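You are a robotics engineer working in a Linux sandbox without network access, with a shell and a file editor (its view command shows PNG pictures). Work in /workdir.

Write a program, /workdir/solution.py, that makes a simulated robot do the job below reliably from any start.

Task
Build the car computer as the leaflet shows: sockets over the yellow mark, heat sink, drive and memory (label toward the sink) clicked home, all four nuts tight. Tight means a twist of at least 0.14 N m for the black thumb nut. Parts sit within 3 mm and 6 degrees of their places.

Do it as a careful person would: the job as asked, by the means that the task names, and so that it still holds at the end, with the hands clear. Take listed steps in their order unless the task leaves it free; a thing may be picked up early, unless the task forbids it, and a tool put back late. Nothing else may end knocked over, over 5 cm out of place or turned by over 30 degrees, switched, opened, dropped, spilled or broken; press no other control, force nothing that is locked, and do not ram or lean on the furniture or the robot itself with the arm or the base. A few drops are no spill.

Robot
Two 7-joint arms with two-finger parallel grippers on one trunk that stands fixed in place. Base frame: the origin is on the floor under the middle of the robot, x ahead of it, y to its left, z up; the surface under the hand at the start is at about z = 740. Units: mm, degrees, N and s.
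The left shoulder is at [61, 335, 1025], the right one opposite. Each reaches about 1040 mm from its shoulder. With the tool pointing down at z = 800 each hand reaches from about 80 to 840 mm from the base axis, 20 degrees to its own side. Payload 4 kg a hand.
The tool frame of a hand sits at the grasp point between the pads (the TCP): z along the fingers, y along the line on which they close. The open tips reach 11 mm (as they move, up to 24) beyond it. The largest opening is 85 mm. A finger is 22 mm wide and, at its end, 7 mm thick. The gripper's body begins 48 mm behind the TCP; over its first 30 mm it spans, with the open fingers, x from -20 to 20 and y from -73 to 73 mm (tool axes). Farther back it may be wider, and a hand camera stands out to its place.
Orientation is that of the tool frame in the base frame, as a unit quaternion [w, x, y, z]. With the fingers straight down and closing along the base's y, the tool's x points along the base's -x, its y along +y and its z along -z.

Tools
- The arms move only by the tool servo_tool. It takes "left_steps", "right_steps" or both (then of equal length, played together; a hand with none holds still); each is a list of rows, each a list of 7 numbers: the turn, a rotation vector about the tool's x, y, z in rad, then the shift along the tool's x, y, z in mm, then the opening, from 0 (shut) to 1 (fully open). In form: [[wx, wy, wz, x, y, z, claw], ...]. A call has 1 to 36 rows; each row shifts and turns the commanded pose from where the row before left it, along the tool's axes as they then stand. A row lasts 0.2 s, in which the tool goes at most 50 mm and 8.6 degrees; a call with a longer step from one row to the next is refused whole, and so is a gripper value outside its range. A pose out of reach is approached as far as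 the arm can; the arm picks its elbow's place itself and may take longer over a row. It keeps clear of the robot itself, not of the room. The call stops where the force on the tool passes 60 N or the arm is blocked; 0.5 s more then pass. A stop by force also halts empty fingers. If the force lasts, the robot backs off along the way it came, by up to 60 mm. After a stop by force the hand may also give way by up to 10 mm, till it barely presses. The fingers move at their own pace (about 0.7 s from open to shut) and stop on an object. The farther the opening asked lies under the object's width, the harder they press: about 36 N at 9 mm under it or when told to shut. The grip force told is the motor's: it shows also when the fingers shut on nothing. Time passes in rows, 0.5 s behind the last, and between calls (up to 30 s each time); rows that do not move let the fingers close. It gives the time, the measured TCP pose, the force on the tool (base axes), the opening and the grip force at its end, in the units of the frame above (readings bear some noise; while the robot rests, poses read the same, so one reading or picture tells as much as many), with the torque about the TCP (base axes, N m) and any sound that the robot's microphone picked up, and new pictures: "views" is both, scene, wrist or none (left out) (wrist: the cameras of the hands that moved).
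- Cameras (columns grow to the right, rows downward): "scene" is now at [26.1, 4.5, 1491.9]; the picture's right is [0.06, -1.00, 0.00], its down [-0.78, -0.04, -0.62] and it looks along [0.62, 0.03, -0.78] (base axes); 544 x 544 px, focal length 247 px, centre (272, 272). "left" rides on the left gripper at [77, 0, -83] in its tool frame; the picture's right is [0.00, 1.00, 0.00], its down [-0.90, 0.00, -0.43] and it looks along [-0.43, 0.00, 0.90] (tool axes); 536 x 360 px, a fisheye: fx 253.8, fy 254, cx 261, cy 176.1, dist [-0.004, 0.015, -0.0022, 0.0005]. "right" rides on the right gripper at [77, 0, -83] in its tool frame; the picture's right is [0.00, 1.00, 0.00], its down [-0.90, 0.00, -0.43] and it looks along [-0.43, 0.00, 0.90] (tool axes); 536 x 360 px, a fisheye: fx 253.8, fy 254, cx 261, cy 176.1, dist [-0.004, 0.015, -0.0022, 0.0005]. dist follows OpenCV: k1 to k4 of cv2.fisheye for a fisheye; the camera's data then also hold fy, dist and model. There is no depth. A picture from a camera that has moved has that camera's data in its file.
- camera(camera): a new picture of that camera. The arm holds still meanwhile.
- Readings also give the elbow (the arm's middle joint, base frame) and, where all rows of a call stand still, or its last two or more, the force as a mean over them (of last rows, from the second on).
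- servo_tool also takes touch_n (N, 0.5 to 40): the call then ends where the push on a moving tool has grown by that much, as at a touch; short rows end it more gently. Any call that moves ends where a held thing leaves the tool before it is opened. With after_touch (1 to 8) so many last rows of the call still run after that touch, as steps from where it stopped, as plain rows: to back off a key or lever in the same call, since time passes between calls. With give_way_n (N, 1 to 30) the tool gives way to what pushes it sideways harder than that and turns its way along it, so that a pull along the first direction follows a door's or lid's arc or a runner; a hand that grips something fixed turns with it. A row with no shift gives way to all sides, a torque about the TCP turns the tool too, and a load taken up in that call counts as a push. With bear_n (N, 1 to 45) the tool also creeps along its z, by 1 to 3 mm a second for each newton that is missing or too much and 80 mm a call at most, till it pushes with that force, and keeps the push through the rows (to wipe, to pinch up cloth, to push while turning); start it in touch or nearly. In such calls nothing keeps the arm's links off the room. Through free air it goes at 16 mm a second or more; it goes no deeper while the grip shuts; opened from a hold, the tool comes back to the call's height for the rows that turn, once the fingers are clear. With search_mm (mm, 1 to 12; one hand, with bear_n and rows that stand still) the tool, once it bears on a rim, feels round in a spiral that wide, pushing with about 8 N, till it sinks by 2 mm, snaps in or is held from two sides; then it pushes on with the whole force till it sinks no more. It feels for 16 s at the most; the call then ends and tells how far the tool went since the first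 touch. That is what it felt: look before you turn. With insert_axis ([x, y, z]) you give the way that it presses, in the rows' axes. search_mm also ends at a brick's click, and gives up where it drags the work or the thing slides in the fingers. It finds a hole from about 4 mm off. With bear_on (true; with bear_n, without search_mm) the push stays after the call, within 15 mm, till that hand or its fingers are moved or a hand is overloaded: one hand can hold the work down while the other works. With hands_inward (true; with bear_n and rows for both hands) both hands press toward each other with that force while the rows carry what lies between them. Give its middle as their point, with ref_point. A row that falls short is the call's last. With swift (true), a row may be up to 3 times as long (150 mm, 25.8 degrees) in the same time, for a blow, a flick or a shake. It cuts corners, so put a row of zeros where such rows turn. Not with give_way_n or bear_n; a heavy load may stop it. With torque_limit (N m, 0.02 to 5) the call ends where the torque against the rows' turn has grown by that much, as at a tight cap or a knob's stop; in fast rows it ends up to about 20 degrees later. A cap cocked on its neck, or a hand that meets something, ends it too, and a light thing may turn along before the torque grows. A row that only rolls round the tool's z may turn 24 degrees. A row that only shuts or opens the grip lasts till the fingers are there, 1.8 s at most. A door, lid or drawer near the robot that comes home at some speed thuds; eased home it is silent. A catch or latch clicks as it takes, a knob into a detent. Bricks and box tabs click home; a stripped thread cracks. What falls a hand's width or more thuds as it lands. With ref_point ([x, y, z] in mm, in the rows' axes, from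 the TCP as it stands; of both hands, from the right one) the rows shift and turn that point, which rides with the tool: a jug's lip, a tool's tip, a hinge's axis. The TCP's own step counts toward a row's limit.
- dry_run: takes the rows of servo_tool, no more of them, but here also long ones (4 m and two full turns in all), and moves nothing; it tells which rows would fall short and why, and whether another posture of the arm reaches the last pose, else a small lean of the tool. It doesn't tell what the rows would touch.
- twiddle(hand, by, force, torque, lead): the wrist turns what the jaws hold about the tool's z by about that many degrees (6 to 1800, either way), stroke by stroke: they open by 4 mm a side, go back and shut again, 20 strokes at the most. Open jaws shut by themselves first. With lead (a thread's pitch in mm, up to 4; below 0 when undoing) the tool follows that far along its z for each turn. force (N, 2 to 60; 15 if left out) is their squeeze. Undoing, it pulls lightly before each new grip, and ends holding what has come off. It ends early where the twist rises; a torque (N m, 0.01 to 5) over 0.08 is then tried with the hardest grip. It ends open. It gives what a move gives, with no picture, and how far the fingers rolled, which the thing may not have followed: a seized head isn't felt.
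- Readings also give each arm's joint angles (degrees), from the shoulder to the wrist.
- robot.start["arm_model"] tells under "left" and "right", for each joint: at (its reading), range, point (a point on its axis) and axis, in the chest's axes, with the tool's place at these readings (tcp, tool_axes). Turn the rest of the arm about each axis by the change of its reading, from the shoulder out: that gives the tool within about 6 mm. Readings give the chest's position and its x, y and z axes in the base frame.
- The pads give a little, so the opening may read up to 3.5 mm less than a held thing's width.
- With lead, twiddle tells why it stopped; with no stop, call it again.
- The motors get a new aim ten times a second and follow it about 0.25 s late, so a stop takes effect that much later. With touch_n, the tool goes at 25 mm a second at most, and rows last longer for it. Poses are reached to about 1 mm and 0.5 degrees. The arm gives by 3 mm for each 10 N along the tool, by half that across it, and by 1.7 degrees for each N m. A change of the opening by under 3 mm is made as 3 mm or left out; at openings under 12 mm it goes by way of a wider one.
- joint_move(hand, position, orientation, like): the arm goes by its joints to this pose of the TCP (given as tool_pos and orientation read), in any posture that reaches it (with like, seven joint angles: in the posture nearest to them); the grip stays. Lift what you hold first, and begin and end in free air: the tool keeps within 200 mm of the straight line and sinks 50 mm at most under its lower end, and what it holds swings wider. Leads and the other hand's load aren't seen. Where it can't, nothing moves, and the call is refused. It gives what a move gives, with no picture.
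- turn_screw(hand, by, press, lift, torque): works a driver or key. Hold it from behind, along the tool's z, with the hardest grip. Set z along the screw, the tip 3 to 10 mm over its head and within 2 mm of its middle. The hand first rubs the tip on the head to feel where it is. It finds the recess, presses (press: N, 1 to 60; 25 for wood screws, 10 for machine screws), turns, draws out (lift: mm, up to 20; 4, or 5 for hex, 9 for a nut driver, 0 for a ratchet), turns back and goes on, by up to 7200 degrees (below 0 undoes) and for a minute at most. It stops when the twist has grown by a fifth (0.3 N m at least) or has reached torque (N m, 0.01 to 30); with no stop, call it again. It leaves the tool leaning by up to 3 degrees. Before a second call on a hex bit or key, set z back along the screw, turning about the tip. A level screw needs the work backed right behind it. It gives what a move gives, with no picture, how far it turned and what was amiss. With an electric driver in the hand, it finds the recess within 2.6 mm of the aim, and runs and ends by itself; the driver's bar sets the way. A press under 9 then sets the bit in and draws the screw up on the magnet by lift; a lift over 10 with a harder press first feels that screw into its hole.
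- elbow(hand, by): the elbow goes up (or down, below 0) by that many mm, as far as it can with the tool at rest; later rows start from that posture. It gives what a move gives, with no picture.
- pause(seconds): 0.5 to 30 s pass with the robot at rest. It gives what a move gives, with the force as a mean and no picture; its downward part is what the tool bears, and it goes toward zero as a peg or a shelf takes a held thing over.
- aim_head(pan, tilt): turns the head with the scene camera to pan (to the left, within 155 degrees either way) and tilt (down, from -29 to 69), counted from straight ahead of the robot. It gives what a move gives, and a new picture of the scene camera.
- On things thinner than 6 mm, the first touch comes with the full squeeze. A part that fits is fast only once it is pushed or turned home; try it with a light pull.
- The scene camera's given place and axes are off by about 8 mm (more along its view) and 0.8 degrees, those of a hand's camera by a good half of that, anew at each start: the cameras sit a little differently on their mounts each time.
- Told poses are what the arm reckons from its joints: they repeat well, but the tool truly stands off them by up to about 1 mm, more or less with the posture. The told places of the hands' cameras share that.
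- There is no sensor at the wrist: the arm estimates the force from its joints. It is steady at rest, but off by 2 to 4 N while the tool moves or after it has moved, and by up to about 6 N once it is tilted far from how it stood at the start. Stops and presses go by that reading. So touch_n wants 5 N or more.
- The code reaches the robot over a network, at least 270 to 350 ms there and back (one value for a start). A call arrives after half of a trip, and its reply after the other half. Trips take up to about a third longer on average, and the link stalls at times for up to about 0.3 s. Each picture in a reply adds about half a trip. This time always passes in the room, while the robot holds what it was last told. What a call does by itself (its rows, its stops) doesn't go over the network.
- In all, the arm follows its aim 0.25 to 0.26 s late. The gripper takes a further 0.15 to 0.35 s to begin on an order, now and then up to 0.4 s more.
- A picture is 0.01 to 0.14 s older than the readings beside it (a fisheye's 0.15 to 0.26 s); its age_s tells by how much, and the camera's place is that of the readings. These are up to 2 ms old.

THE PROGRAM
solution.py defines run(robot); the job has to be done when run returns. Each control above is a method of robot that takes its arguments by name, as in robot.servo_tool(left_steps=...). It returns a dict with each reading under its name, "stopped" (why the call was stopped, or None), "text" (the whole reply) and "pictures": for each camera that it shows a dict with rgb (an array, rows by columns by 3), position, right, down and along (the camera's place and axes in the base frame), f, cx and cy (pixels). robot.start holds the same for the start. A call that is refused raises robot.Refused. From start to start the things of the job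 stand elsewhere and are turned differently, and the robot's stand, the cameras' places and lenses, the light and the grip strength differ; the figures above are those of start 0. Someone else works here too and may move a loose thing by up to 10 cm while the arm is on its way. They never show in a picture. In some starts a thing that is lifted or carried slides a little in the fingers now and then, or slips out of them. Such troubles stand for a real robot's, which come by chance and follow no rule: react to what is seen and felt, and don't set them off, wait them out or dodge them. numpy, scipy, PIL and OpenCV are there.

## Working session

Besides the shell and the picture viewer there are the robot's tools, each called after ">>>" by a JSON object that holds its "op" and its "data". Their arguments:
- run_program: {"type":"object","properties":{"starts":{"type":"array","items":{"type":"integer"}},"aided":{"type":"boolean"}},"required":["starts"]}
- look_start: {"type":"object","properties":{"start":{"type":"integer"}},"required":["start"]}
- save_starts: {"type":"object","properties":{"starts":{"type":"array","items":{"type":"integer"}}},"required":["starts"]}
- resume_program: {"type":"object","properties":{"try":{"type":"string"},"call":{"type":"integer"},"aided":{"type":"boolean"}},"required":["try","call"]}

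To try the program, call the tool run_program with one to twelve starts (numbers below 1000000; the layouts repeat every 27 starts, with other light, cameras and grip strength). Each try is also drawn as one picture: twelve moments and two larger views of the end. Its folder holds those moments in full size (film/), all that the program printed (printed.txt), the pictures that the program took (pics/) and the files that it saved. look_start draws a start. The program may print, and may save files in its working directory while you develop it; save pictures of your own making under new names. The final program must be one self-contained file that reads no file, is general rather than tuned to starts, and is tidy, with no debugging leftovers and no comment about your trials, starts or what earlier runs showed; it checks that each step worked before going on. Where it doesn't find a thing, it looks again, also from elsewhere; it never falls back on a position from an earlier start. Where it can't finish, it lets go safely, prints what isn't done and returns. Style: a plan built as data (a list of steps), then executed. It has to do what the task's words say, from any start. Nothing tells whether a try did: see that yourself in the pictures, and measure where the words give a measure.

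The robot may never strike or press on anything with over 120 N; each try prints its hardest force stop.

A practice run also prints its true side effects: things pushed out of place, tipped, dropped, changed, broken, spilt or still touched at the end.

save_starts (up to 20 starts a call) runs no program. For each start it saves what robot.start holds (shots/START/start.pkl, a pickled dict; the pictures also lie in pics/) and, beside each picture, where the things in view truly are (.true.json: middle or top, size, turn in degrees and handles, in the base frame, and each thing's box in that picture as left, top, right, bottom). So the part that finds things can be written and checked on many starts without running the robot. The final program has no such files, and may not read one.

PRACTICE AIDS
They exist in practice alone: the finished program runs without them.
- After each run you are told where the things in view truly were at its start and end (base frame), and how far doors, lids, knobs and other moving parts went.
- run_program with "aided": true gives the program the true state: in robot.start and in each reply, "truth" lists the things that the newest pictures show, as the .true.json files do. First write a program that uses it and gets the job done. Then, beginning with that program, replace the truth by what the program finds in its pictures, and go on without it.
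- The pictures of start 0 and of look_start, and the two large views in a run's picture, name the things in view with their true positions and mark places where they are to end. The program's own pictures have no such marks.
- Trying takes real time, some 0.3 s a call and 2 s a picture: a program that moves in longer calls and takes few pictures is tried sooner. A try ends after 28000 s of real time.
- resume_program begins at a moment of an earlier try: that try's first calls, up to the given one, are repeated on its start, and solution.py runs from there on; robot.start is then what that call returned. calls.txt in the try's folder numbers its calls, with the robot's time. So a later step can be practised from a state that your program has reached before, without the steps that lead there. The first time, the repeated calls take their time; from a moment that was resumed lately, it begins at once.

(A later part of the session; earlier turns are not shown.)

```bash
cd /workdir; cat src/07_bench* src/08_planner*
```

```text
# ---------------------------------------------------------------- the bench

KINDS = (WORK, BASE, BOARD, SINK, PLATE, DRIVE, CARD, SPACER, NUT)
SURVEY_AREA = ((230, -560), (900, 500))


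class Bench:
    """What is known to be on the table."""

    def __init__(self):
        self.things, self.cloth = [], np.zeros((0, 3))

    def loose(self, kind):
        return [thing for thing in self.things if thing.kind is kind and not thing.fitted]

    def the(self, kind):
        for thing in self.things:
            if thing.kind is kind:
                return thing
        raise Trouble(f"the {kind.name} is not to be seen")

    def others(self, *things):
        return [thing for thing in self.things if thing not in things]

    def update(self, thing, pose):
        """Notes a new pose; a fitted thing takes the whole assembly along."""
        change = pose @ inverse(thing.pose)
        for other in self.things:
            if other is thing or (thing.fitted and other.fitted):
                other.pose = change @ other.pose

    def within_field(self, places):
        """Which places lie on the table, short of the leaflet behind the work board."""
        if not self.loose(WORK):
            return np.ones(len(places), bool)
        x = apply(inverse(self.the(WORK).pose), np.c_[places, np.zeros(len(places))])[:, 0]
        return (x > -400) & (x < 160)

    def find(self, kind, votes, others, least):
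        """The things of one kind that the votes and pictures show, besides the others."""
        wanted = kind.count - sum(thing.fitted or kind.count == 1 for thing in others if thing.kind is kind)
        places = itertools.islice(votes.search(kind, 0.3, self.within_field), wanted + 2 * (kind.size < 45))
        found = [recognise(kind, guesses, votes, others) for guesses in places] if wanted else []
        kept = []
        for thing in sorted(filter(None, found), key=lambda thing: -thing.match):
            if thing.match > least and all(math.dist(thing.middle, other.middle) > 9 for other in kept):
                kept.append(thing)
        for thing in kept[:wanted * (kind is not WORK)]:
            votes.explain(thing)
        return kept[:wanted]

    def take_stock(self, shots, kinds=KINDS, known=()):
        """Forgets the loose things, but for the known ones, and finds them afresh in pictures of the whole table."""
        votes = Votes(shots, *SURVEY_AREA)
        self.things = [thing for thing in self.things if thing.fitted or thing in known]
        for thing in self.things:
            votes.explain(thing)
        for kind in kinds:
            self.things += self.find(kind, votes, self.things, 0.35 if kind is WORK else 0.55)
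        places = votes.place(np.argwhere(votes.colours["green"][::2, ::2, ::2] > 0.6) * 2)
        self.cloth = places[np.abs(places[:, 1] - self.the(WORK).pose[1, 3]) > 320]

    def refresh(self, shots, centre, radius, sought):
        """Looks over close pictures for the sought kind and the small parts; gives the sought things it saw."""
        votes, seen = Votes(shots, centre[:2] - radius - sought.size, centre[:2] + radius + sought.size), []
        kinds = [kind for kind in KINDS if kind is sought or kind in (SINK, SPACER, NUT)]
        doubted = [thing for kind in kinds for thing in self.loose(kind)
                   if np.abs(thing.middle - centre)[:2].max() < radius + sought.size]
        for thing in self.others(*doubted, self.the(WORK)):
            votes.explain(thing)
        for kind in kinds:
            old = [thing for thing in self.loose(kind) if thing in doubted or kind.count == 1]
            found = self.find(kind, votes, self.others(*old, *doubted), 0.8)
            for thing in old:
                replaced = any(kind.count == 1 or math.dist(thing.middle, new.middle) < 12 for new in found)
                if replaced or (kind is sought and math.dist(thing.middle, centre) < 12):
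                    self.things.remove(thing)
            self.things += found
            seen += found if kind is sought else []
        return seen

    def find_again(self, shots):
        """Finds the assembly by its topmost plate after it has been shifted; tells whether it did."""
        top = max((thing for thing in self.things if thing.fitted and thing.kind in (BASE, BOARD, PLATE)),
                  key=lambda thing: thing.pose[2, 3])
        votes = Votes(shots, top.middle[:2] - 220, top.middle[:2] + 220, top.pose[2, 3] - TABLE - 22)
        covers = [thing for thing in self.things if thing.fitted and thing is not top]
        for guess in next(votes.search(top.kind, 0.1), [])[:12]:
            guess = shifted(guess, (top.pose[2, 3] - guess[2, 3]) * UP)
            guess = min(guess @ top.kind.twins, key=lambda pose: gap(pose, top.pose)[1])
            moved = [(thing.kind.solids, guess @ inverse(top.pose) @ thing.pose) for thing in covers]
            pose, share = fit(top.kind.solids, guess, shots, (4, 4, 1, 0.3, 0.3, 8), (12, 8, 5, 3, 2, 1.5), moved)
            if share > 0.5:
                self.update(top, pose)
                return True
        return False

    def room(self, body, pose, things, most):
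        """How far a body at this pose keeps off the table, the cloth and the things, up to `most`."""
        points, back = apply(pose, body.points), inverse(pose)
        reach = Box(points.min(0), points.max(0))
        room = body.nearest(apply(back, self.cloth), min(most, reach.low[2] - TABLE))
        for thing in things:
            if room > 0 and reach.distance(thing.middle[None])[0] < thing.kind.size + 90:
                room = body.apart(thing.kind, back @ thing.pose, room)
        return room

    def level_spots(self, margin):
        """A grid of points that have level ground for this far (along x and y) round them."""
        work = self.the(WORK)
        grid = np.mgrid[-340:100:10, -300:301:10].reshape(2, -1).T
        beyond = (np.abs(grid) - (140, 300)) / margin
        on_board, on_table = (beyond < -0.75).all(1), beyond[:, 0] > 1.1
        spots = apply(work.pose, np.c_[grid, np.zeros(len(grid))])
        spots[:, 2] = np.where(on_board, TABLE + 12, TABLE)
        return spots[on_board | on_table]

    def free_spots(self, thing, count):
        """Places with much room round them where a thing may be set down."""
        spots = self.level_spots(thing.kind.size + 15)
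        work = self.the(WORK)
        probes = apply(inverse(work.pose), spots + 5 * UP)
        room = np.min([other.distance(spots + 5 * UP) for other in self.others(thing, work)]
                      + [solid.distance(probes) for solid in work.kind.solids[2:]], axis=0) - thing.kind.size
        merit = np.minimum(room, 50) - 0.04 * np.linalg.norm(spots - thing.middle, axis=1)
        merit = np.where(room > 15, merit - 0.06 * np.abs(spots[:, :2] - (480, 0)).sum(1), -np.inf)
        chosen = []
        while len(chosen) < count and merit.max() > -np.inf:
            chosen.append(spots[merit.argmax()])
            merit[np.linalg.norm(spots - chosen[-1], axis=1) < 70] = -np.inf
        return chosen


# ---------------------------------------------------------------- planning grasps

# Taking `thing`, whose pose or one of its twins is `start`, with a grasp and setting it down at `goal`.
Way = namedtuple("Way", "cost arm thing grasp start goal")
SLACK_OPEN, SLACK_RELEASE = 12, 9


class Planner:
    def __init__(self, bench, arms):
        self.bench, self.arms = bench, arms

    def strains(self, arm, kind, grasps, poses):
        """For each grasp and pose of a part: the tool's pose and its strain, infinite where it meets the ground."""
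        tools = poses[None] @ np.array([grasp.pose for grasp in grasps])[:, None]
        strain = arm.strain(tools)
        corners = corners_of(hand_body(grasps[0].width).solids)
        ground = np.minimum((poses[:, 2, :3] @ kind.points.T).min(1) + poses[:, 2, 3], TABLE + 12)
        g, p = np.nonzero(np.isfinite(strain))
        low = (tools[g, p, 2, :3] @ corners.T).min(1) + tools[g, p, 2, 3] < ground[p] + 0.3
        strain[g[low], p[low]] = np.inf
        return tools, strain

    def crowding(self, tool, opening, thing):
        room = self.bench.room(hand_body(opening), tool, self.bench.others(thing), 6)
        return 4 * (6 - room) if room > 0.2 else np.inf

    def best_way(self, thing, source, grasps, goals, onward=0.0):
        """The cheapest way to take the thing from source to one of the goals, each with its onward cost; or None."""
        starts, goals = source @ thing.kind.twins, np.array(goals)

        def cheapest(tools, strains, opening, limit):
            best = limit, None
            for k in np.argsort(strains):
                if strains[k] >= best[0]:
                    break
                cost = strains[k] + self.crowding(tools[k], opening, thing)
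                best = (cost, k) if cost < best[0] else best
            return best

        options, best = [], Way(np.inf, *[None] * 5)
        for arm in self.arms:
            (picks, taking), (places, setting) = (self.strains(arm, thing.kind, grasps, poses)
                                                  for poses in (starts, goals))
            setting += onward
            options += [(grasp.cost + taking[g].min() + setting[g].min(), arm, grasp,
                         (picks[g], taking[g]), (places[g], setting[g])) for g, grasp in enumerate(grasps)]
        for least, arm, grasp, pick, place in sorted(options, key=lambda option: option[0]):
            if least >= best.cost - 1:
                break
            limit = best.cost - grasp.cost
            taking, s = cheapest(*pick, grasp.width + SLACK_OPEN, limit - place[1].min())
            if s is not None:
                setting, g = cheapest(*place, grasp.width + SLACK_RELEASE, limit - taking)
                if g is not None:
                    best = Way(grasp.cost + taking + setting, arm, thing, grasp, starts[s], goals[g])
        return best if best.arm else None

    def outlook(self, kind, grasps, starts, twins, goals, onward=0.0):
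        """For each start, what it would cost to take a part from there to one of the goals, given room."""
        starts, costs = (starts[:, None] @ twins).reshape(-1, 4, 4), np.array([[grasp.cost] for grasp in grasps])
        totals = [costs + self.strains(arm, kind, grasps, starts)[1]
                  + (self.strains(arm, kind, grasps, goals)[1] + onward).min(1, keepdims=True) for arm in self.arms]
        return np.min(totals, axis=(0, 1)).reshape(-1, len(twins)).min(1)

    def direct(self, thing, source, seat):
        return self.best_way(thing, source, thing.kind.grasps, seat @ thing.kind.twins)

    def detour(self, thing, source, grasps, goals, onward, carry_on):
        """The cheapest way to a goal from which carry_on finds a further way; or None."""
        for _ in range(16):
            way = self.best_way(thing, source, grasps, goals, onward)
            if not way or carry_on(way.goal):
                return way
            onward = np.where(np.abs(goals - way.goal).max((1, 2)) < 0.6, np.inf, onward)
        return None

    def route(self, thing, seat):
        """The next move of the thing, and whether it ends at the seat: else it ends upright or on its side."""
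        kind, way = thing.kind, self.direct(thing, thing.pose, seat)
        if way:
            return way, True
        spots = self.bench.free_spots(thing, 5) if kind not in (CARD, DRIVE) else []
        if spots:
            upright, lying = (np.array([kind.resting(spin(UP, yaw) @ turn, spot) for spot in spots
                                        for yaw in range(0, 360, 30) for turn in rotations])
                              for rotations in (turns([0]), turns([90], (0, 180), ways=[0])))
            last = self.outlook(kind, kind.grasps, upright, kind.twins, seat @ kind.twins) / 2

            def set_upright(source):
                return self.detour(thing, source, [*kind.grasps, *kind.tipping], upright, last,
                                   lambda goal: self.direct(thing, goal, seat))

            way = set_upright(thing.pose)
            if not way and kind in (SPACER, NUT):
                onward = self.outlook(kind, kind.tipping, lying, spins(180), upright, last)
                way = self.detour(thing, thing.pose, kind.tipping, lying, onward, set_upright)
        if way:
            return way, False
        raise Trouble(f"no grasp leads from the {kind.name} to its place")

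    def shortfall(self, bases):
        """For each pose of the base plate, how much reach is lacking for the work on it."""
        lack = np.zeros(len(bases))
        for step in PLAN:
            if step.kind in (DRIVE, CARD, SPACER):
                above = bases[:, :3, :] @ (*step.seat[:2, 3], step.entry + 70, 1)
                tools = np.array([tool_pose(at, 0) for at in above])
                arms = [arm for arm in self.arms if step.kind is SPACER
                        or any(arm.spare(tool_pose(part.middle, 0)) > 0 for part in self.bench.loose(step.kind))]
                lack = np.maximum(lack, np.min([25 - arm.spare(tools) for arm in arms or self.arms], axis=0))
        return lack

    def sites(self):
        """The poses that suit the base plate better than its own, best first."""
        base, work = self.bench.the(BASE), self.bench.the(WORK)
        poses = np.array([base.pose, *(BASE.resting(work.pose[:3, :3], spot)
                                       for spot in self.bench.level_spots(np.array([68, 80])))])
        costs = self.shortfall(poses) ** 2 / 4 + 0.25 * np.linalg.norm(poses[:, :3, 3] - base.pose[:3, 3], axis=1)
        costs[1:] += 25 + 20 * (poses[1:, 2, 3] < TABLE + 12)
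        for thing in self.bench.others(base):
            points = thing.points[::2] if thing is not work else thing.points[work.kind.points[:, 2] > 1][::3]
            local = (points[:, :2] - poses[:, None, :2, 3]) @ poses[:, :2, :2]
            room = np.linalg.norm(np.maximum(np.abs(local) - (68, 80), 0), axis=2).min(1)
            costs[1:] += np.where(room[1:] > 6, np.maximum(20 - room[1:], 0), np.inf)
        if tilt_of(base.pose) > 1.5 or abs(heading(base.pose[:3, 0])) > 45:
            costs[0] = np.inf
        return [poses[k] for k in np.argsort(costs) if costs[k] < costs[0]]

    def low_path(self, way):
        """Tool poses that carry the base plate, level and just above all in its way, to over its goal."""
        arm, start = way.arm, way.thing.pose
        yaws = [arm.bearing(tool) + arm.roll(tool) for tool in (start @ way.grasp.pose, way.goal @ way.grasp.pose)]
        turn = yaws[1] - yaws[0] + wrap(heading(way.goal[:3, 0]) - heading(start[:3, 0]) - yaws[1] + yaws[0])
        shares = np.linspace(0, 1, 3 + int(abs(turn) / 8 + gap(start, way.goal)[0] / 15))
        for height in range(20, 110, 10):
            poses = [flat(*(start + share * (way.goal - start))[:2, 3], way.goal[2, 3] + height,
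                          heading(start[:3, 0]) + share * turn) for share in shares]
            if all(self.bench.room(BASE, raised(pose, -12), self.bench.others(way.thing), 6) > 5 for pose in poses):
                break
        return [arm.within_reach(pose @ inverse(arm.held))
                for pose in (raised(start, poses[0][2, 3] - start[2, 3]), *poses)]
```

```bash
cd /workdir; cat src/09_job*
```

```text
# ---------------------------------------------------------------- doing the work

ROOF = TABLE + 108  # a hand or load above this height clears all that is on the bench
ELBOW_LOW = 1080
NUT_TORQUE, THREAD_PITCH = 0.25, 0.7

# Views as (yaw from the wrist's middle, pitch, roll).
CLOSE_VIEWS = ((-40, -4, 0), (40, -4, 0))
FURTHER_VIEWS = ((-105, -15, 0), (0, 12, 0), (105, -15, 0))
CALIBRATION_VIEWS = ((130, -15, 0), (70, -10, 0), (30, 0, 20), (0, 0, 0), (-30, 0, -20), (-70, -10, 0), (-130, -15, 0))


class Job:
    def __init__(self, robot):
        readings = dict(robot.start)
        self.arms = [Arm(robot, name, readings) for name in ("left", "right")]
        self.bench = Bench()
        self.planner = Planner(self.bench, self.arms)
        self.origin = None

    # ---- getting about and looking

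    def travel(self, arm, goal):
        """Goes up, over and down to the goal, with the other arm out of the way."""
        for other in self.arms:
            if other is not arm:
                self.park(other)
        self.hop(arm, goal)

    def hop(self, arm, goal):
        if arm.read("elbow")[2] < ELBOW_LOW and arm.lowest(arm.pose) > ROOF - 5:
            arm.call("elbow", hand=arm.name, by=200)
        ends = (arm.pose, goal)
        height = max(pose[2, 3] + ROOF - arm.lowest(pose) for pose in ends)
        vias = [arm.within_reach(raised(pose, height - pose[2, 3])) for pose in ends if pose[2, 3] < height - 4]
        arm.move(*vias, goal, speed=30 if arm.load else 45)

    def park(self, arm):
        place = (430, 380 * arm.side, 1000)
        if math.dist(arm.pose[:3, 3], place) > 20:
            self.hop(arm, tool_pose(place, 180))

    def nearest_arm(self, point):
        return min(self.arms, key=lambda arm: math.dist(arm.shoulder, point))

    def view(self, arm, target, angles, distance=185):
        """A picture of the target from as near as is safe, leaning out where the reach asks for it."""
        bearing = heading(target - arm.shoulder)
        if not arm.load:
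            arm.claw = 85.0
        for lean, far in itertools.product(range(0, 41, 8), range(distance, 400, 5)):
            tool = view_pose(target, far, bearing + 180 + angles[0], *angles[1:])
            tool = frame(target, spin(spin(UP, bearing)[:, 1], -lean)) @ frame(-target) @ tool
            if arm.lowest(tool) > ROOF and arm.spare(tool) > 20:
                break
        self.travel(arm, arm.within_reach(tool))
        arm.play(arm.still())
        return arm.look()

    def survey(self):
        shots = []
        for arm in self.arms:
            places = ((420, 300), (570, 300), (720, 300), (720, 80), (570, 80), (420, 80))
            shots += [self.view(arm, np.array([x, arm.side * y, TABLE]), (0, 8, 0), 280) for x, y in places]
            arm.camera.balance(shots[-len(places):])
        return shots

    def locate(self, arm, thing):
        """Looks closely where a loose thing was; gives it as it lies now, or None."""
        centre, shots = thing.middle, []
        for views, radius in ((CLOSE_VIEWS, 60), (FURTHER_VIEWS, 130)):
            shots += [self.view(arm, centre, angles) for angles in views]
            seen = self.bench.refresh(shots, centre, radius, thing.kind)
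            near = min(seen, key=lambda new: math.dist(new.middle, centre), default=None)
            if near and math.dist(near.middle, centre) < 40 and (lies_flat(near.pose) or views is FURTHER_VIEWS):
                return near
        return None

    def measure(self, thing, shots, slack, reaches=(6, 4, 2.5, 1.5, 1.5), least=0.4):
        """Fits a known thing anew to the pictures; tells whether it matched."""
        covers = covers_of(other for other in self.bench.others(thing) if other.kind is not WORK
                           and math.dist(other.middle, thing.middle) < 130)
        pose, share = fit(thing.kind.solids, thing.pose, shots, slack, reaches, covers)
        if share > least:
            self.bench.update(thing, pose)
        return share > least

    # ---- taking and letting go

    def pick(self, way):
        arm, thing, grasp = way.arm, way.thing, way.grasp
        thing.pose, held = way.start, inverse(grasp.pose)
        depth = tip_reach(grasp.width) - apply(held, thing.kind.points)[:, 2].min()
        arm.claw = float(grasp.width + SLACK_OPEN)
        self.travel(arm, arm.within_reach(backed(thing.pose @ grasp.pose, depth + 12)))
        slack = (0.3, 0.1, 0.1, 0.1, 0.1, 0.3) if thing.kind is CARD else (2, 2, 0.3, 0.3, 0.3, 2)
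        if not self.measure(thing, [arm.look()], slack, (6, 4, 2.5, 1.5), 0.3):
            raise Trouble(f"the {thing.kind.name} is no longer where it was seen")
        goal = thing.pose @ grasp.pose
        arm.settle(backed(goal, depth + 3))
        if arm.feel(goal, 4, 11) > 2.5:
            raise Trouble(f"the fingers were held up on the way down to the {thing.kind.name}")
        if not -4 < arm.grip(0) - grasp.width < 3:
            raise Trouble(f"the fingers did not close on the {thing.kind.name} as they should")
        arm.held = arm.gripped = frame(-(inverse(goal) @ arm.pose)[:3, 3] * (1, 0, 1)) @ held
        arm.load, self.origin = thing, thing.pose
        arm.move(raised(arm.aim, 14), speed=4)

    def check_hold(self, way, shot):
        """Measures how the part sits in the fingers."""
        arm, kind = way.arm, way.thing.kind
        if kind is CARD:
            return
        pivot = shot.tool @ inverse(way.grasp.pose) @ way.grasp.pinch
        guess = shot.tool @ arm.gripped
        pose, share = fit(kind.solids, guess, [shot], (1, 0.2, 0.7, 0.4, 1, 0.6), (4, 2.5, 1.5, 1.5), pivot=pivot)
        if share < 0.6:
            slid, better = fit_widely(kind.solids, guess, [shot], (4, 0.3, 4, 0.7, 8, 1), pivot=pivot, good=0.75)
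            if better > max(share + 0.2, 0.5):
                pose, share, arm.gripped = slid, better, inverse(shot.tool) @ slid
        if share > 0.35:
            arm.held, arm.load.pose = inverse(shot.tool) @ pose, pose

    def release(self, arm):
        """Opens the fingers a little and draws them clear."""
        thing, arm.load = arm.load, None
        depth = tip_reach(arm.opening) - apply(arm.held, thing.kind.points)[:, 2].min()
        arm.grip(arm.opening + SLACK_RELEASE)
        arm.move(arm.within_reach(backed(arm.pose, depth + 8)), speed=10)

    def set_down(self, arm, pose):
        """Lowers the load from just above this pose till it stands, and lets go."""
        goal = pose @ inverse(arm.held)
        arm.settle(raised(goal, 9))
        arm.feel(raised(goal, -1), 2)
        self.release(arm)

    def put_down(self, way):
        arm = way.arm
        self.travel(arm, raised(way.goal @ inverse(arm.held), 20))
        self.check_hold(way, arm.look())
        self.set_down(arm, way.goal)

    def recover(self):
        """Leaves both hands empty and clear of the work: what is held goes back where it was taken."""
        for arm in self.arms:
            thing = arm.load
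            if thing and arm.opening < thing.kind.least_width:
                arm.load = None
                thing.pose = thing.kind.resting(np.eye(3), (*thing.middle[:2], TABLE))
            elif thing:
                try:
                    self.hop(arm, raised(self.origin @ inverse(arm.held), 20))
                    self.set_down(arm, self.origin)
                except Trouble:
                    arm.load = None
            if arm.lowest(arm.pose) < ROOF - 5:
                arm.grip(max(arm.claw, arm.opening + SLACK_RELEASE * (arm.claw < 1)))
                arm.play(arm.rows([arm.within_reach(backed(arm.pose, 40))], 10, 8))

    def seat(self, step):
        return self.bench.the(step.on).pose @ step.seat

    def choose(self, step):
        """The loose part that is easiest to bring to the seat, and the arm for it."""
        if not self.bench.loose(step.kind):
            self.bench.take_stock(self.survey())
        things = self.bench.loose(step.kind)
        if not things:
            raise Trouble(f"no loose {step.kind.name} is to be seen")
        ways = [way for thing in things for way in [self.planner.direct(thing, thing.pose, self.seat(step))] if way]
        if ways:
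            way = min(ways, key=lambda way: way.cost - 20 * way.thing.match)
            return way.arm, way.thing
        thing = max(things, key=lambda thing: thing.pose[2, 2] + thing.match)
        return self.nearest_arm(thing.middle), thing

    def fetch(self, step):
        """Takes a part in the grasp that its seat needs, after setting it upright or nearer if need be."""
        for _ in range(8):
            thing = self.locate(*self.choose(step))
            if thing:
                way, final = self.planner.route(thing, self.seat(step))
                self.pick(way)
                if final:
                    return way
                self.put_down(way)
        raise Trouble(f"the {step.kind.name} could not be taken")

    # ---- fitting

    def find_assembly(self, arm, step):
        """Measures the thing that the step's part goes on; looks round for it if it has gone."""
        thing, shots = self.bench.the(step.on), []
        for views in (CLOSE_VIEWS, FURTHER_VIEWS):
            shots += [self.view(arm, thing.middle, angles, 200) for angles in views]
            if self.measure(thing, shots, (4, 4, 0.5, 0.3, 0.3, 4), (9, 6, 4, 2.5, 1.5, 1.5)):
                return shots
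        if not self.bench.find_again(shots):
            raise Trouble("the assembly is not to be seen")
        return shots

    def bring(self, way, step):
        """Carries the part to just above its entry; gives the tool's pose for when it is home."""
        arm, twin = way.arm, inverse(self.seat(step)) @ way.goal

        def home():
            return self.seat(step) @ twin @ inverse(arm.held)

        for _ in range(3):
            self.travel(arm, arm.within_reach(raised(home(), max(ROOF - arm.lowest(home()), step.entry + 6))))
            shot = arm.look()
            self.check_hold(way, shot)
            if self.measure(self.bench.the(step.on), [shot], (2, 2, 0.3, 0.15, 0.15, 1.5), least=0.3):
                break
            self.find_assembly(arm, step)
        arm.move(raised(home(), step.entry + 6), speed=12)
        shot = arm.look()
        self.check_hold(way, shot)
        self.measure(self.bench.the(step.on), [shot], (0.7, 0.7, 0.2, 0.1, 0.1, 0.5), (3, 2, 1.5), 0.3)
        arm.settle(raised(home(), step.entry + 3))
        return home()

    def enter(self, way, step, depth):
        """Brings the part and lowers it this far into its entry, feeling round for it if need be."""
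        arm = way.arm
        for _ in range(2):
            home = self.bring(way, step)
            arm.clicked = False
            arm.feel(raised(home, max(step.entry - 7, -2)), 1.5)
            for search in ({}, {"search_mm": 3}):
                if arm.pose[2, 3] - home[2, 3] > step.entry - depth and not arm.clicked:
                    arm.press(10, **search)
            if arm.pose[2, 3] - home[2, 3] < step.entry - depth or arm.clicked:
                return home
            way = way._replace(goal=home @ arm.held)
        raise Trouble(f"the {step.kind.name} would not go in")

    def inspect(self, way, step):
        """Checks in new pictures that the part sits where it belongs, and counts it to the assembly."""
        thing = way.thing
        shots = self.find_assembly(way.arm, step)
        for views in ((), FURTHER_VIEWS):
            shots += [self.view(way.arm, thing.middle, angles) for angles in views]
            seat = min(self.seat(step) @ thing.kind.twins, key=lambda pose: gap(pose, way.goal)[1])
            thing.pose = seat
            seen = self.measure(thing, shots, (0.7, 0.7, 1, 1, 1, 1), (4, 2.5, 1.5, 1.5), 0.35)
            distance, angle = math.dist(thing.middle, apply(seat, thing.kind.middle)), gap(thing.pose, seat)[1]
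            if seen and distance < 2.8 and angle < 5.5:
                thing.pose = thing.pose @ inverse(seat) @ self.seat(step)
                thing.fitted = True
                return
        raise Trouble(f"the {thing.kind.name} does not sit in its place")

    def slide_on(self, step):
        """Lowers a part over the studs."""
        way = self.fetch(step)
        arm, home = way.arm, self.enter(way, step, 3.5)
        arm.feel(raised(arm.aim, home[2, 3] - 0.5 - arm.aim[2, 3]), 4)
        for search in ({}, {"search_mm": 2}):
            if arm.pose[2, 3] - home[2, 3] > 4:
                arm.press(8, **search)
        if arm.pose[2, 3] - home[2, 3] > 4 and step.kind is not SPACER:
            raise Trouble(f"the {step.kind.name} sticks on the studs")
        self.release(arm)
        self.inspect(way, step)

    def click_in(self, step):
        """Pushes a part home till it clicks."""
        way = self.fetch(step)
        arm = way.arm
        self.enter(way, step, 1.2 if step.entry > 4 else -1.5)
        for force in (20, 28, 36, 45):
            if not arm.clicked:
                arm.press(force)
        self.release(arm)
        if not arm.clicked:
            self.push_home(arm, way.thing)
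        self.inspect(way, step)

    def push_home(self, arm, thing):
        """Presses on top of a part with shut fingers till it clicks."""
        arm.grip(0)
        top = np.r_[thing.middle[:2], thing.points[:, 2].max() + tip_reach(0)]
        tool = frame(top, swing(arm.pose[:3, 2], -UP) @ arm.pose[:3, :3])
        arm.settle(raised(tool, 8))
        arm.feel(raised(tool, -8), 2)
        for force in (30, 38, 45, 45):
            if not arm.clicked:
                arm.press(force)
        arm.move(raised(tool, 15), speed=5)
        if not arm.clicked:
            raise Trouble(f"the {thing.kind.name} did not click")

    def screw_on(self, step):
        """Sets a nut on its stud and turns it down till it is tight."""
        way = self.fetch(step)
        arm = way.arm
        home = self.enter(way, step, 2)
        arm.press(5)
        arm.load, rolled, stud = None, 0.0, self.seat(step)[:3, 3]
        arm.grip(arm.opening + SLACK_RELEASE)
        start = arm.pose[2, 3]
        for _ in range(8):
            height = max(start - THREAD_PITCH * rolled / 360, home[2, 3])
            arm.settle(frame((*stud[:2], height), swing(arm.pose[:3, 2], -UP) @ arm.pose[:3, :3]))
            reply = arm.call("twiddle", hand=arm.name, by=900, lead=THREAD_PITCH, torque=NUT_TORQUE)
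            arm.claw = arm.opening
            if arm.opening < NUT.least_width:
                way.thing.pose = raised(way.thing.pose, TABLE - stud[2])
                raise Trouble("the nut came off its stud")
            turned = float(re.search(r"fingers rolled: (-?[\d.]+)", reply["text"]).group(1))
            rolled += turned
            if "torque" in (reply["stopped"] or "") and turned < 45:
                break
        else:
            raise Trouble("the nut does not get tight")
        arm.move(raised(arm.pose, 25), speed=10)
        self.inspect(way, step)

    # ---- getting ready

    def look_round(self, step):
        """Finds the base plate, learns from it how the cameras sit, then finds all the rest."""
        shots = self.survey()
        self.bench.take_stock(shots, (WORK, BASE))
        base = self.bench.the(BASE)
        for arm in reversed(self.arms):
            views = [self.view(arm, base.middle, angles, 210) for angles in CALIBRATION_VIEWS]
            (base.pose,), share = calibrate([(BASE.solids, base.pose)], views)
            if share < 0.55:
                arm.camera.remount(np.zeros(6))
                raise Trouble(f"the {arm.name} camera's pictures of the base plate do not agree")
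        self.bench.take_stock(shots, known=[base])

    def lay_base(self, step):
        """Moves the base plate, if need be, to where it lies flat, faces the robot and is within reach."""
        for _ in range(4):
            base = self.bench.the(BASE)
            ways = (self.planner.best_way(base, base.pose, BASE.grasps, [site]) for site in self.planner.sites())
            way = next(filter(None, itertools.islice(ways, 25)), None)
            if way is None:
                break
            try:
                self.pick(way)
                way.arm.move(*self.planner.low_path(way), speed=10, turn=4)
                self.set_down(way.arm, way.goal)
            finally:
                self.recover()
                self.locate(way.arm, base) or self.bench.take_stock(self.survey())
        if tilt_of(self.bench.the(BASE).pose) > 2:
            raise Trouble("the base plate does not lie flat")
        self.bench.the(BASE).fitted = True


# `on`: what the part goes on; `seat`: its pose there; `entry`: how far above that it starts to go in.
Step = namedtuple("Step", "name action kind on seat entry", defaults=(None,) * 4)
PLAN = [
    Step("finding the parts", Job.look_round),
    Step("base plate", Job.lay_base),
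    Step("main board", Job.slide_on, BOARD, BASE, frame((0, 0, 11.6)), 58),
    Step("heat sink", Job.click_in, SINK, BOARD, frame((0, 16, 3)), 3),
    Step("drive", Job.click_in, DRIVE, BOARD, frame((0, -33, 2)), 7),
    Step("memory", Job.click_in, CARD, BOARD, frame((40, 0, 1)), 6.5),
    *[Step(f"spacer {k}", Job.slide_on, SPACER, BASE, frame((x, y, 11.6)), 56.4) for k, (x, y) in enumerate(STUDS, 1)],
    Step("top plate", Job.slide_on, PLATE, BASE, frame((0, 0, 59.6)), 11.4),
    *[Step(f"nut {k}", Job.screw_on, NUT, PLATE, frame((x, y, 0)), 8.4) for k, (x, y) in enumerate(STUDS, 1)],
]
ATTEMPTS = 5


def carry_out(job, step):
    """Does one step, trying again after trouble; tells whether it got done."""
    for _ in range(ATTEMPTS):
        try:
            step.action(job, step)
            return True
        except Trouble as trouble:
            print(f"{step.name}: {trouble}")
            with contextlib.suppress(Trouble):
                job.recover()
    return False


def run(robot):
    job = Job(robot)
    undone = list(itertools.dropwhile(lambda step: carry_out(job, step), PLAN))
    for arm in job.arms:
        with contextlib.suppress(Trouble):
            job.park(arm)
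    print("Not done: " + ", ".join(step.name for step in undone) if undone else "The computer is built.")
```

```bash
cd /workdir; cat dev/hooks.py dev/env.py dev/sum.sh dev/mk.sh dev/sub.py
```

```text
# ======== development hooks (not part of the program) ========
import pickle, time, traceback, json
np.set_printoptions(suppress=True, linewidth=200, precision=1)
_D = dict(n=0, shot=0, job=None, truth={}, events=[])
_NAMES={'work board':'grey work board','base plate':'computer base plate','main board':'main board','top plate':'top plate with fan','heat sink':'blue heat sink','memory card':'blue memory card','flash drive':'red flash drive','spacer':'brass spacer','thumb nut':'black thumb nut'}
def _t():
    return _D['job'].arms[0].readings.get('t', 0) if _D['job'] else 0
import builtins
_file = open('log.txt', 'w')
def _log(*a):
    builtins.print(f"[{_D['n']}|{_t():.0f}]", *a, flush=True, file=_file)
def print(*a):
    _log('!!', *a); builtins.print(*[str(x)[-300:] for x in a])
def _p(pose):
    return f"({pose[0,3]:.1f},{pose[1,3]:.1f},{pose[2,3]:.1f} y{heading(pose[:3,0]):.1f} t{tilt_of(pose):.1f})"
def _vs(th):
    T = _D['truth'].get(_NAMES[th.kind.name])
    if not T: return ''
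    cs = corners_of(th.kind.solids); c = apply(th.pose, (cs.min(0)+cs.max(0))/2)
    t = min(T, key=lambda t: np.linalg.norm(t['centre'][:2]-c[:2])); d = c-t['centre']
    return f" vs[{d[0]:.0f},{d[1]:.0f},{d[2]:.0f} y{t['yaw']} T{t['tilt']}]"
def _th(th):
    return f"{th.kind.name}{_p(th.pose)} m{th.match:.2f}{_vs(th)}"
def _wrap(owner, name, after=None, before=None):
    old = getattr(owner, name) if not isinstance(owner, dict) else owner[name]
    def new(*a, **k):
        c = time.process_time()
        if before: before(*a, **k)
        r = old(*a, **k)
        if after: after(r, time.process_time()-c, *a, **k)
        return r
    if isinstance(owner, dict): owner[name] = new
    else: setattr(owner, name, new)
def _init(r, c, job, robot):
    _D['job'] = job; _truth(robot.start)
def _truth(reply):
    if reply.get('truth'):
        by = {}
        for t in reply['truth']:
            if 'centre' in t: by.setdefault(t['name'], []).append(t)
        _D['truth'].update(by)
_wrap(Job, '__init__', _init)
def _call(r, c, arm, control, **k):
    _D['n'] += 1; _truth(r)
    if control == 'camera':
        pic = dict(r['pictures'][arm.name]); _D['pic'] = pic
        return
    opts = {a: b for a, b in k.items() if a not in ('views', 'hand', 'insert_axis') and not a.endswith('_steps')}
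    heard = [l for l in r['text'].splitlines() if l.startswith(('heard', 'fingers rolled', 'sank', 'search'))]
    rows = len(k.get(arm.name+'_steps', ()))
    st = (r['stopped'] or '').replace('the force on the tool changed by as much as was asked', 'TOUCH')[:110]
    lean = angle_between(-UP, arm.pose[:3, 2])
    if opts or st or heard or arm.load or arm.read('elbow')[2] < 1150 or arm.lowest(arm.pose) < ROOF-1 or _D.get('all'):
        _log(f"  {arm.name[0]} {control[:5]} {rows}", *(f"{a}={b}" for a, b in opts.items()), arm.pose[:3, 3], f"r{arm.roll(arm.pose):.0f} l{lean:.0f} e{arm.read('elbow')[2]:.0f} F", arm.read('ft_force'), f"w{arm.opening:.1f}", st, *heard)
    if 'search_mm' in k or (st and 'TOUCH' not in st and control != 'twiddle'): _log('     TEXT', arm.read('joint angles'), [l for l in r['text'].splitlines() if not l.startswith(('left_', 'right_', 'chest', 'head', 't:', 'stopped'))])
_wrap(Arm, 'call', _call)
def _look(shot, c, arm):
    pic = _D['pic']; shot.number = _D['shot']; _D['shot'] += 1
    pic['rgb'] = cv2.imencode('.png', np.asarray(pic['rgb'], np.uint8))[1]
    B = _D['job'].bench
    pickle.dump(dict(pic=pic, hand=arm.name, mount=arm.camera.mount, grey=arm.camera.grey, opening=arm.opening, call=_D['n'], t=_t(), truth=_D['truth'],
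                     things=[(t.kind.name, t.pose, t.fitted, t.match) for t in B.things], cloth=B.cloth, load=arm.load and arm.load.kind.name, held=arm.held), open(f"shot{shot.number:03d}.pkl", 'wb'))
_wrap(Arm, 'look', _look)
def _nums(shots): return ','.join(str(getattr(s, 'number', '?')) for s in shots)
_last = {}
_wrap(globals(), 'fit', lambda r, c, *a, **k: _last.update(fit=r))
def _measure(r, c, job, thing, shots, *a, **k):
    old = _last['old']; pose, share = _last['fit']
    _log(f" measure #{_nums(shots)} {thing.kind.name} {r} share {share:.2f} moved", pose[:3, 3]-old[:3, 3], f"{gap(old, pose)[1]:.1f}deg ->", _p(pose), _vs(thing))
_wrap(Job, 'measure', _measure, lambda job, thing, *a, **k: _last.update(old=thing.pose.copy()))
def _hold(r, c, job, way, shot):
    d = inverse(_last['held']) @ way.arm.held; e = way.grasp.pose @ way.arm.held
    _log(f" hold #{shot.number} share {_last['fit'][1]:.2f} change", d[:3, 3], rotation_vector(d[:3, :3]), 'total', e[:3, 3], rotation_vector(e[:3, :3]), _vs(way.thing))
_wrap(Job, 'check_hold', _hold, lambda job, way, shot: _last.update(held=way.arm.held.copy()))
def _stock(r, c, bench, shots, *a, **k):
    _log(f"stock #{shots[0].number}-{shots[-1].number} cpu {c:.0f} cloth {len(bench.cloth)}")
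    for t in bench.things: _log('      ', _th(t))
_wrap(Bench, 'take_stock', _stock)
_wrap(Bench, 'refresh', lambda r, c, b, shots, *a: _log(f" refresh #{_nums(shots)} cpu {c:.1f}", *map(_th, r), '| loose', {k.name[:2]: len(b.loose(k)) for k in (SINK, SPACER, NUT)}))
_wrap(Bench, 'find_again', lambda r, c, b, shots: _log(f" find_again #{_nums(shots)}", r, _th(b.the(BASE))))
_wrap(globals(), 'calibrate', lambda r, c, things, shots: _log(f"calibrate #{_nums(shots)} share {r[1]:.2f} cpu {c:.0f}", np.array2string(shots[0].camera.mount, precision=2), _p(r[0][0])))
def _way(way):
    ln = [angle_between(-UP, (p@way.grasp.pose)[:3, 2]) for p in (way.start, way.goal)]
    return f"{way.arm.name} {way.thing.kind.name} cost {way.cost:.0f} {_p(way.start)} -> {_p(way.goal)} lean {ln[0]:.0f},{ln[1]:.0f} grasp {way.grasp.pose[:3,3]}"
_wrap(Planner, 'route', lambda r, c, *a: _log(f" route final={r[1]} cpu {c:.1f}"))
_wrap(Job, 'pick', None, lambda job, way: _log(' PICK', _way(way)))
_wrap(Job, 'bring', lambda r, c, job, way, step: _log(' home', r[:3, 3]))
_wrap(Job, 'recover', None, lambda job: _log(' recover'))
_wrap(globals(), 'carry_out', lambda r, c, job, step: _log(f"=== {step.name} {'done' if r else 'FAILED'} cpu {c:.0f}"), lambda job, step: _log('=== begin', step.name))
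_run = run
def _dog(*a):
    raise RuntimeError('watchdog')
def run(robot):
    import signal
    try:
        signal.signal(signal.SIGVTALRM, _dog); signal.setitimer(signal.ITIMER_VIRTUAL, 900)
        signal.signal(signal.SIGALRM, _dog); signal.setitimer(signal.ITIMER_REAL, 4500)
    except Exception as e:
        print('no watchdog', e)
    try:
        _run(robot)
    except Exception:
        print(traceback.format_exc())
    import resource
    _log('END cpu', round(time.process_time()), 'MB', resource.getrusage(0).ru_maxrss//1024)
import glob,pickle,sys,os
_ns=globals()
for _f in sorted(glob.glob('/workdir/src/*.py')):
    exec(compile(open(_f).read(),_f,'exec'),_ns)
def draw(shot,items,scale=3,crop=None,reach=1.5,flip=False):
    im=cv2.resize(np.clip(shot.image,0,255).astype(np.uint8)[:,:,::-1],None,fx=scale,fy=scale,interpolation=cv2.INTER_CUBIC)
    allp=[]
    for solids,pose in items:
        eye=shot.pose[:3,3]
        pts=np.concatenate([p[0] for s in solids if s.tint for p in s.outline(apply(inverse(pose),eye))])
        w=apply(pose,pts); k=~hidden(solids,pose,eye,w,-.15); w=w[k]; vis=shot.sees(w)
        for p,v in zip(shot.project(w),vis):
            q=(p+.5)*scale-.5; allp.append(q)
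            if abs(q).max()<1e4: cv2.circle(im,(int(round(q[0]*16)),int(round(q[1]*16))),14,(0,255,255) if v else (255,0,255),-1,cv2.LINE_AA,4)
    if crop:
        allp=np.array(allp); c=(allp.min(0)+allp.max(0))/2
        im=cv2.getRectSubPix(im,(crop[0],crop[1]),(float(c[0]),float(c[1])))
    return im
def grid(ims,n):
    ims=list(ims)
    while len(ims)%n: ims.append(np.zeros_like(ims[0]))
    return np.vstack([np.hstack(ims[i:i+n]) for i in range(0,len(ims),n)])
def load(run,pat='*'):
    out=[]; cams={'left':Camera(),'right':Camera()}
    for f in sorted(glob.glob(f'/workdir/runs/{run}/shot{pat}.pkl')):
        d=pickle.load(open(f,'rb')); c=cams[d['hand']]; c.remount(d['mount'])
        if 'grey' in d: c.grey=d['grey']
        s=Shot(d['pic'],c,d['opening']); s.log=d; out.append(s)
    return out
def show(s,scale=3,crop=(400,400),raw=False):
    items=[(globals()[n],p) for n,p in s.log['items']]
    if not items: return cv2.resize(np.clip(s.image,0,255).astype(np.uint8)[:,88:448,::-1],crop,interpolation=cv2.INTER_CUBIC)
    return draw(s,items,scale,crop)
def loadcal(r):
    M=pickle.load(open('/workdir/dev/mounts.pkl','rb'))[r]; S=load(r)
    for h in ('left','right'):
        C=[s for s in S if s.log['hand']==h and s.log['tag']=='survey']; C[0].camera.remount(M[h]); C[0].camera.balance(C)
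    return S,pickle.load(open(f'/workdir/runs/{r}/truth.pkl','rb')),M
RUNS=[os.path.basename(d) for d in sorted(glob.glob('/workdir/runs/01[12]_start*'))]
def crop(s,p,sc=3,sz=(300,300)):
    q=s.project(np.array([p],float))[0]
    im=cv2.resize(np.clip(s.image,0,255).astype(np.uint8)[:,:,::-1],None,fx=sc,fy=sc,interpolation=cv2.INTER_CUBIC)
    return cv2.getRectSubPix(im,sz,(float(q[0]*sc),float(q[1]*sc)))
np.set_printoptions(suppress=True,linewidth=200)
import time
NAMES={'work board':'grey work board','base plate':'computer base plate','main board':'main board','top plate':'top plate with fan','heat sink':'blue heat sink','memory card':'blue memory card','flash drive':'red flash drive','spacer':'brass spacer','thumb nut':'black thumb nut'}
def versus(th,T):
    c=apply(th.pose,(corners_of(th.kind.solids).min(0)+corners_of(th.kind.solids).max(0))/2); tt=[t for t in T if t['name']==NAMES[th.kind.name]]
    t=min(tt,key=lambda t:np.linalg.norm(t['centre'][:2]-c[:2])) if tt else None
    if t is None or np.linalg.norm(t['centre'][:2]-c[:2])>15: return f"{th.match:.2f}({c[0]:.0f},{c[1]:.0f})"
    d=c-t['centre']; o=f"{th.match:.2f}[{d[0]:.0f},{d[1]:.0f},{d[2]:.0f}"
    if t['tilt'] or tilt_of(th.pose)>2: o+=f" T{tilt_of(th.pose):.0f}/{t['tilt']}"
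    per={'heat sink':90,'top plate':180,'flash drive':180}.get(th.kind.name,360)
    if th.kind.name not in('spacer','thumb nut'):
        e=(heading(th.pose[:3,0])-t['yaw']-90+per/2)%per-per/2
        if abs(e)>1.5: o+=f" y{e:.0f}"
    return o+']'
KN={k.name:k for k in KINDS}
def shots(run,ns,cams=None):
    out=[]; cams=cams or {'left':Camera(),'right':Camera()}
    for n in ns:
        d=pickle.load(open(f'/workdir/runs/{run}/shot{n:03d}.pkl','rb')); c=cams[d['hand']]; c.remount(d['mount']); c.grey=d['grey']
        pic=dict(d['pic']); pic['rgb']=cv2.imdecode(pic['rgb'],1)
        s=Shot(pic,c,d['opening']); s.log=d; s.number=n; out.append(s)
    return out
def bench_of(s):
    B=Bench(); B.cloth=s.log['cloth']
    for k,p,f,m in s.log['things']:
        t=Thing(KN[k],p,m); t.fitted=f; B.things.append(t)
    return B
def raw(s,sc=1): return cv2.resize(np.clip(s.image,0,255).astype(np.uint8)[:,:,::-1],None,fx=sc,fy=sc,interpolation=cv2.INTER_CUBIC)
#!/bin/bash
# summary of a run's logs
for d in /workdir/runs/$1*; do echo "## $(basename $d)"; grep -E '!!|FAILED|END|find_again| False |elbow|left the tool|blocked|force on' $d/log.txt | cut -c1-${2:-170}; done
#!/bin/bash
# usage: mk.sh experiment.py
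cat /workdir/src/*.py $1 > /workdir/solution.py; python3 -m py_compile /workdir/solution.py; date
def sub(f,a,b):
    import glob
    p=glob.glob('/workdir/src/'+f+'*')[0] if not f.startswith('/') else f
    s=open(p).read(); assert s.count(a)==1,(f,s.count(a),a); open(p,'w').write(s.replace(a,b))
def between(f,a,b,new):
    import glob
    p=glob.glob('/workdir/src/'+f+'*')[0]; s=open(p).read(); i=s.index(a); j=s.index(b,i+1) if b else len(s); open(p,'w').write(s[:i]+new+s[j:])
```

```bash
cd /workdir; grep -n -B3 -A1 'TEXT' runs/014_start4/log.txt | grep -v '^--' | cut -c1-700 | head -60; ls runs/014_start4 | head -8; ls runs/014_start4/film
```

```text
380-[480|1425]  route final=True cpu 0.0
381-[480|1425]  PICK right thumb nut cost 41 (539.6,-385.4,742.1 y-10.1 t39.8) -> (404.5,-11.6,804.9 y128.2 t0.2) lean 40,0 grasp [ 0.   0.  31.2]
382-[481|1433]   r servo 36 [ 535.5 -410.6  874.2] r-45 l32 e1344 F [-0.9 -2.2 -1.5] w33.6 stopped in row 31 (right hand): the arm was blocked (forearm on something outside); the commanded pose is now 
383:[481|1433]      TEXT [-26.   40.7   4.4  90.8 -36.5  66.1 -23.2] ["right joints allow a turn about the tool's z of: [170.0, -280.0]", 'the right forearm leant on something, up to 17 N', 'stops so far: 1']
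384-[481|1433] !! nut 4: the right arm was stopped in row 31 (right hand): the arm was blocked (forearm on something outside); the commanded pose is now the measured one
388-[496|1461]  route final=True cpu 0.0
389-[496|1461]  PICK right thumb nut cost 40 (539.5,-385.4,742.2 y-5.8 t39.9) -> (404.5,-11.6,804.9 y128.2 t0.2) lean 40,0 grasp [ 0.   4.  31.2]
390-[497|1469]   r servo 36 [ 539.5 -394.2  884.5] r-52 l36 e1341 F [-1.2 -2.5 -1.1] w34.3 stopped in row 33 (right hand): the arm was blocked (forearm on something outside); the commanded pose is now 
391:[497|1469]      TEXT [-26.5  41.3   3.1  89.6 -38.1  69.1 -30.3] ["right joints allow a turn about the tool's z of: [160.0, -290.0]", 'the right forearm leant on something, up to 61 N', 'hardest press of base, trunk or arm so far: 55 N', 'stops so far: 2']
392-[497|1469] !! nut 4: the right arm was stopped in row 33 (right hand): the arm was blocked (forearm on something outside); the commanded pose is now the measured one
418-[520|1534]  recover
419-[521|1535]   r servo 1 [404.9 -11.2 834.5] r-25 l0 e1365 F [-0.8 -1.  -1.3] w4.5 
420-[522|1537]   r servo 6 [405.2 -10.5 863.9] r-25 l0 e1376 F [ 0.6 -1.8 -1. ] w4.5 stopped in row 4 (right hand): the held thing left the tool; the commanded pose is now the measured one
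421:[522|1537]      TEXT [ 38.9  33.4  -5.6  97.1   4.   49.7 -28.2] ["right joints allow a turn about the tool's z of: [200.0, -250.0]", 'hardest press of base, trunk or arm so far: 55 N', 'stops so far: 2']
422-[528|1545]  refresh #128,129 cpu 1.0 | loose {'he': 0, 'sp': 0, 'th': 0}
calls.txt
film
film.png
log.txt
pics
printed.txt
shot000.pkl
shot001.pkl
00_0s.png
01_34s.png
02_93s.png
03_157s.png
04_251s.png
05_346s.png
06_537s.png
07_832s.png
08_1082s.png
09_1322s.png
10_1636s.png
11_1950s.png
```

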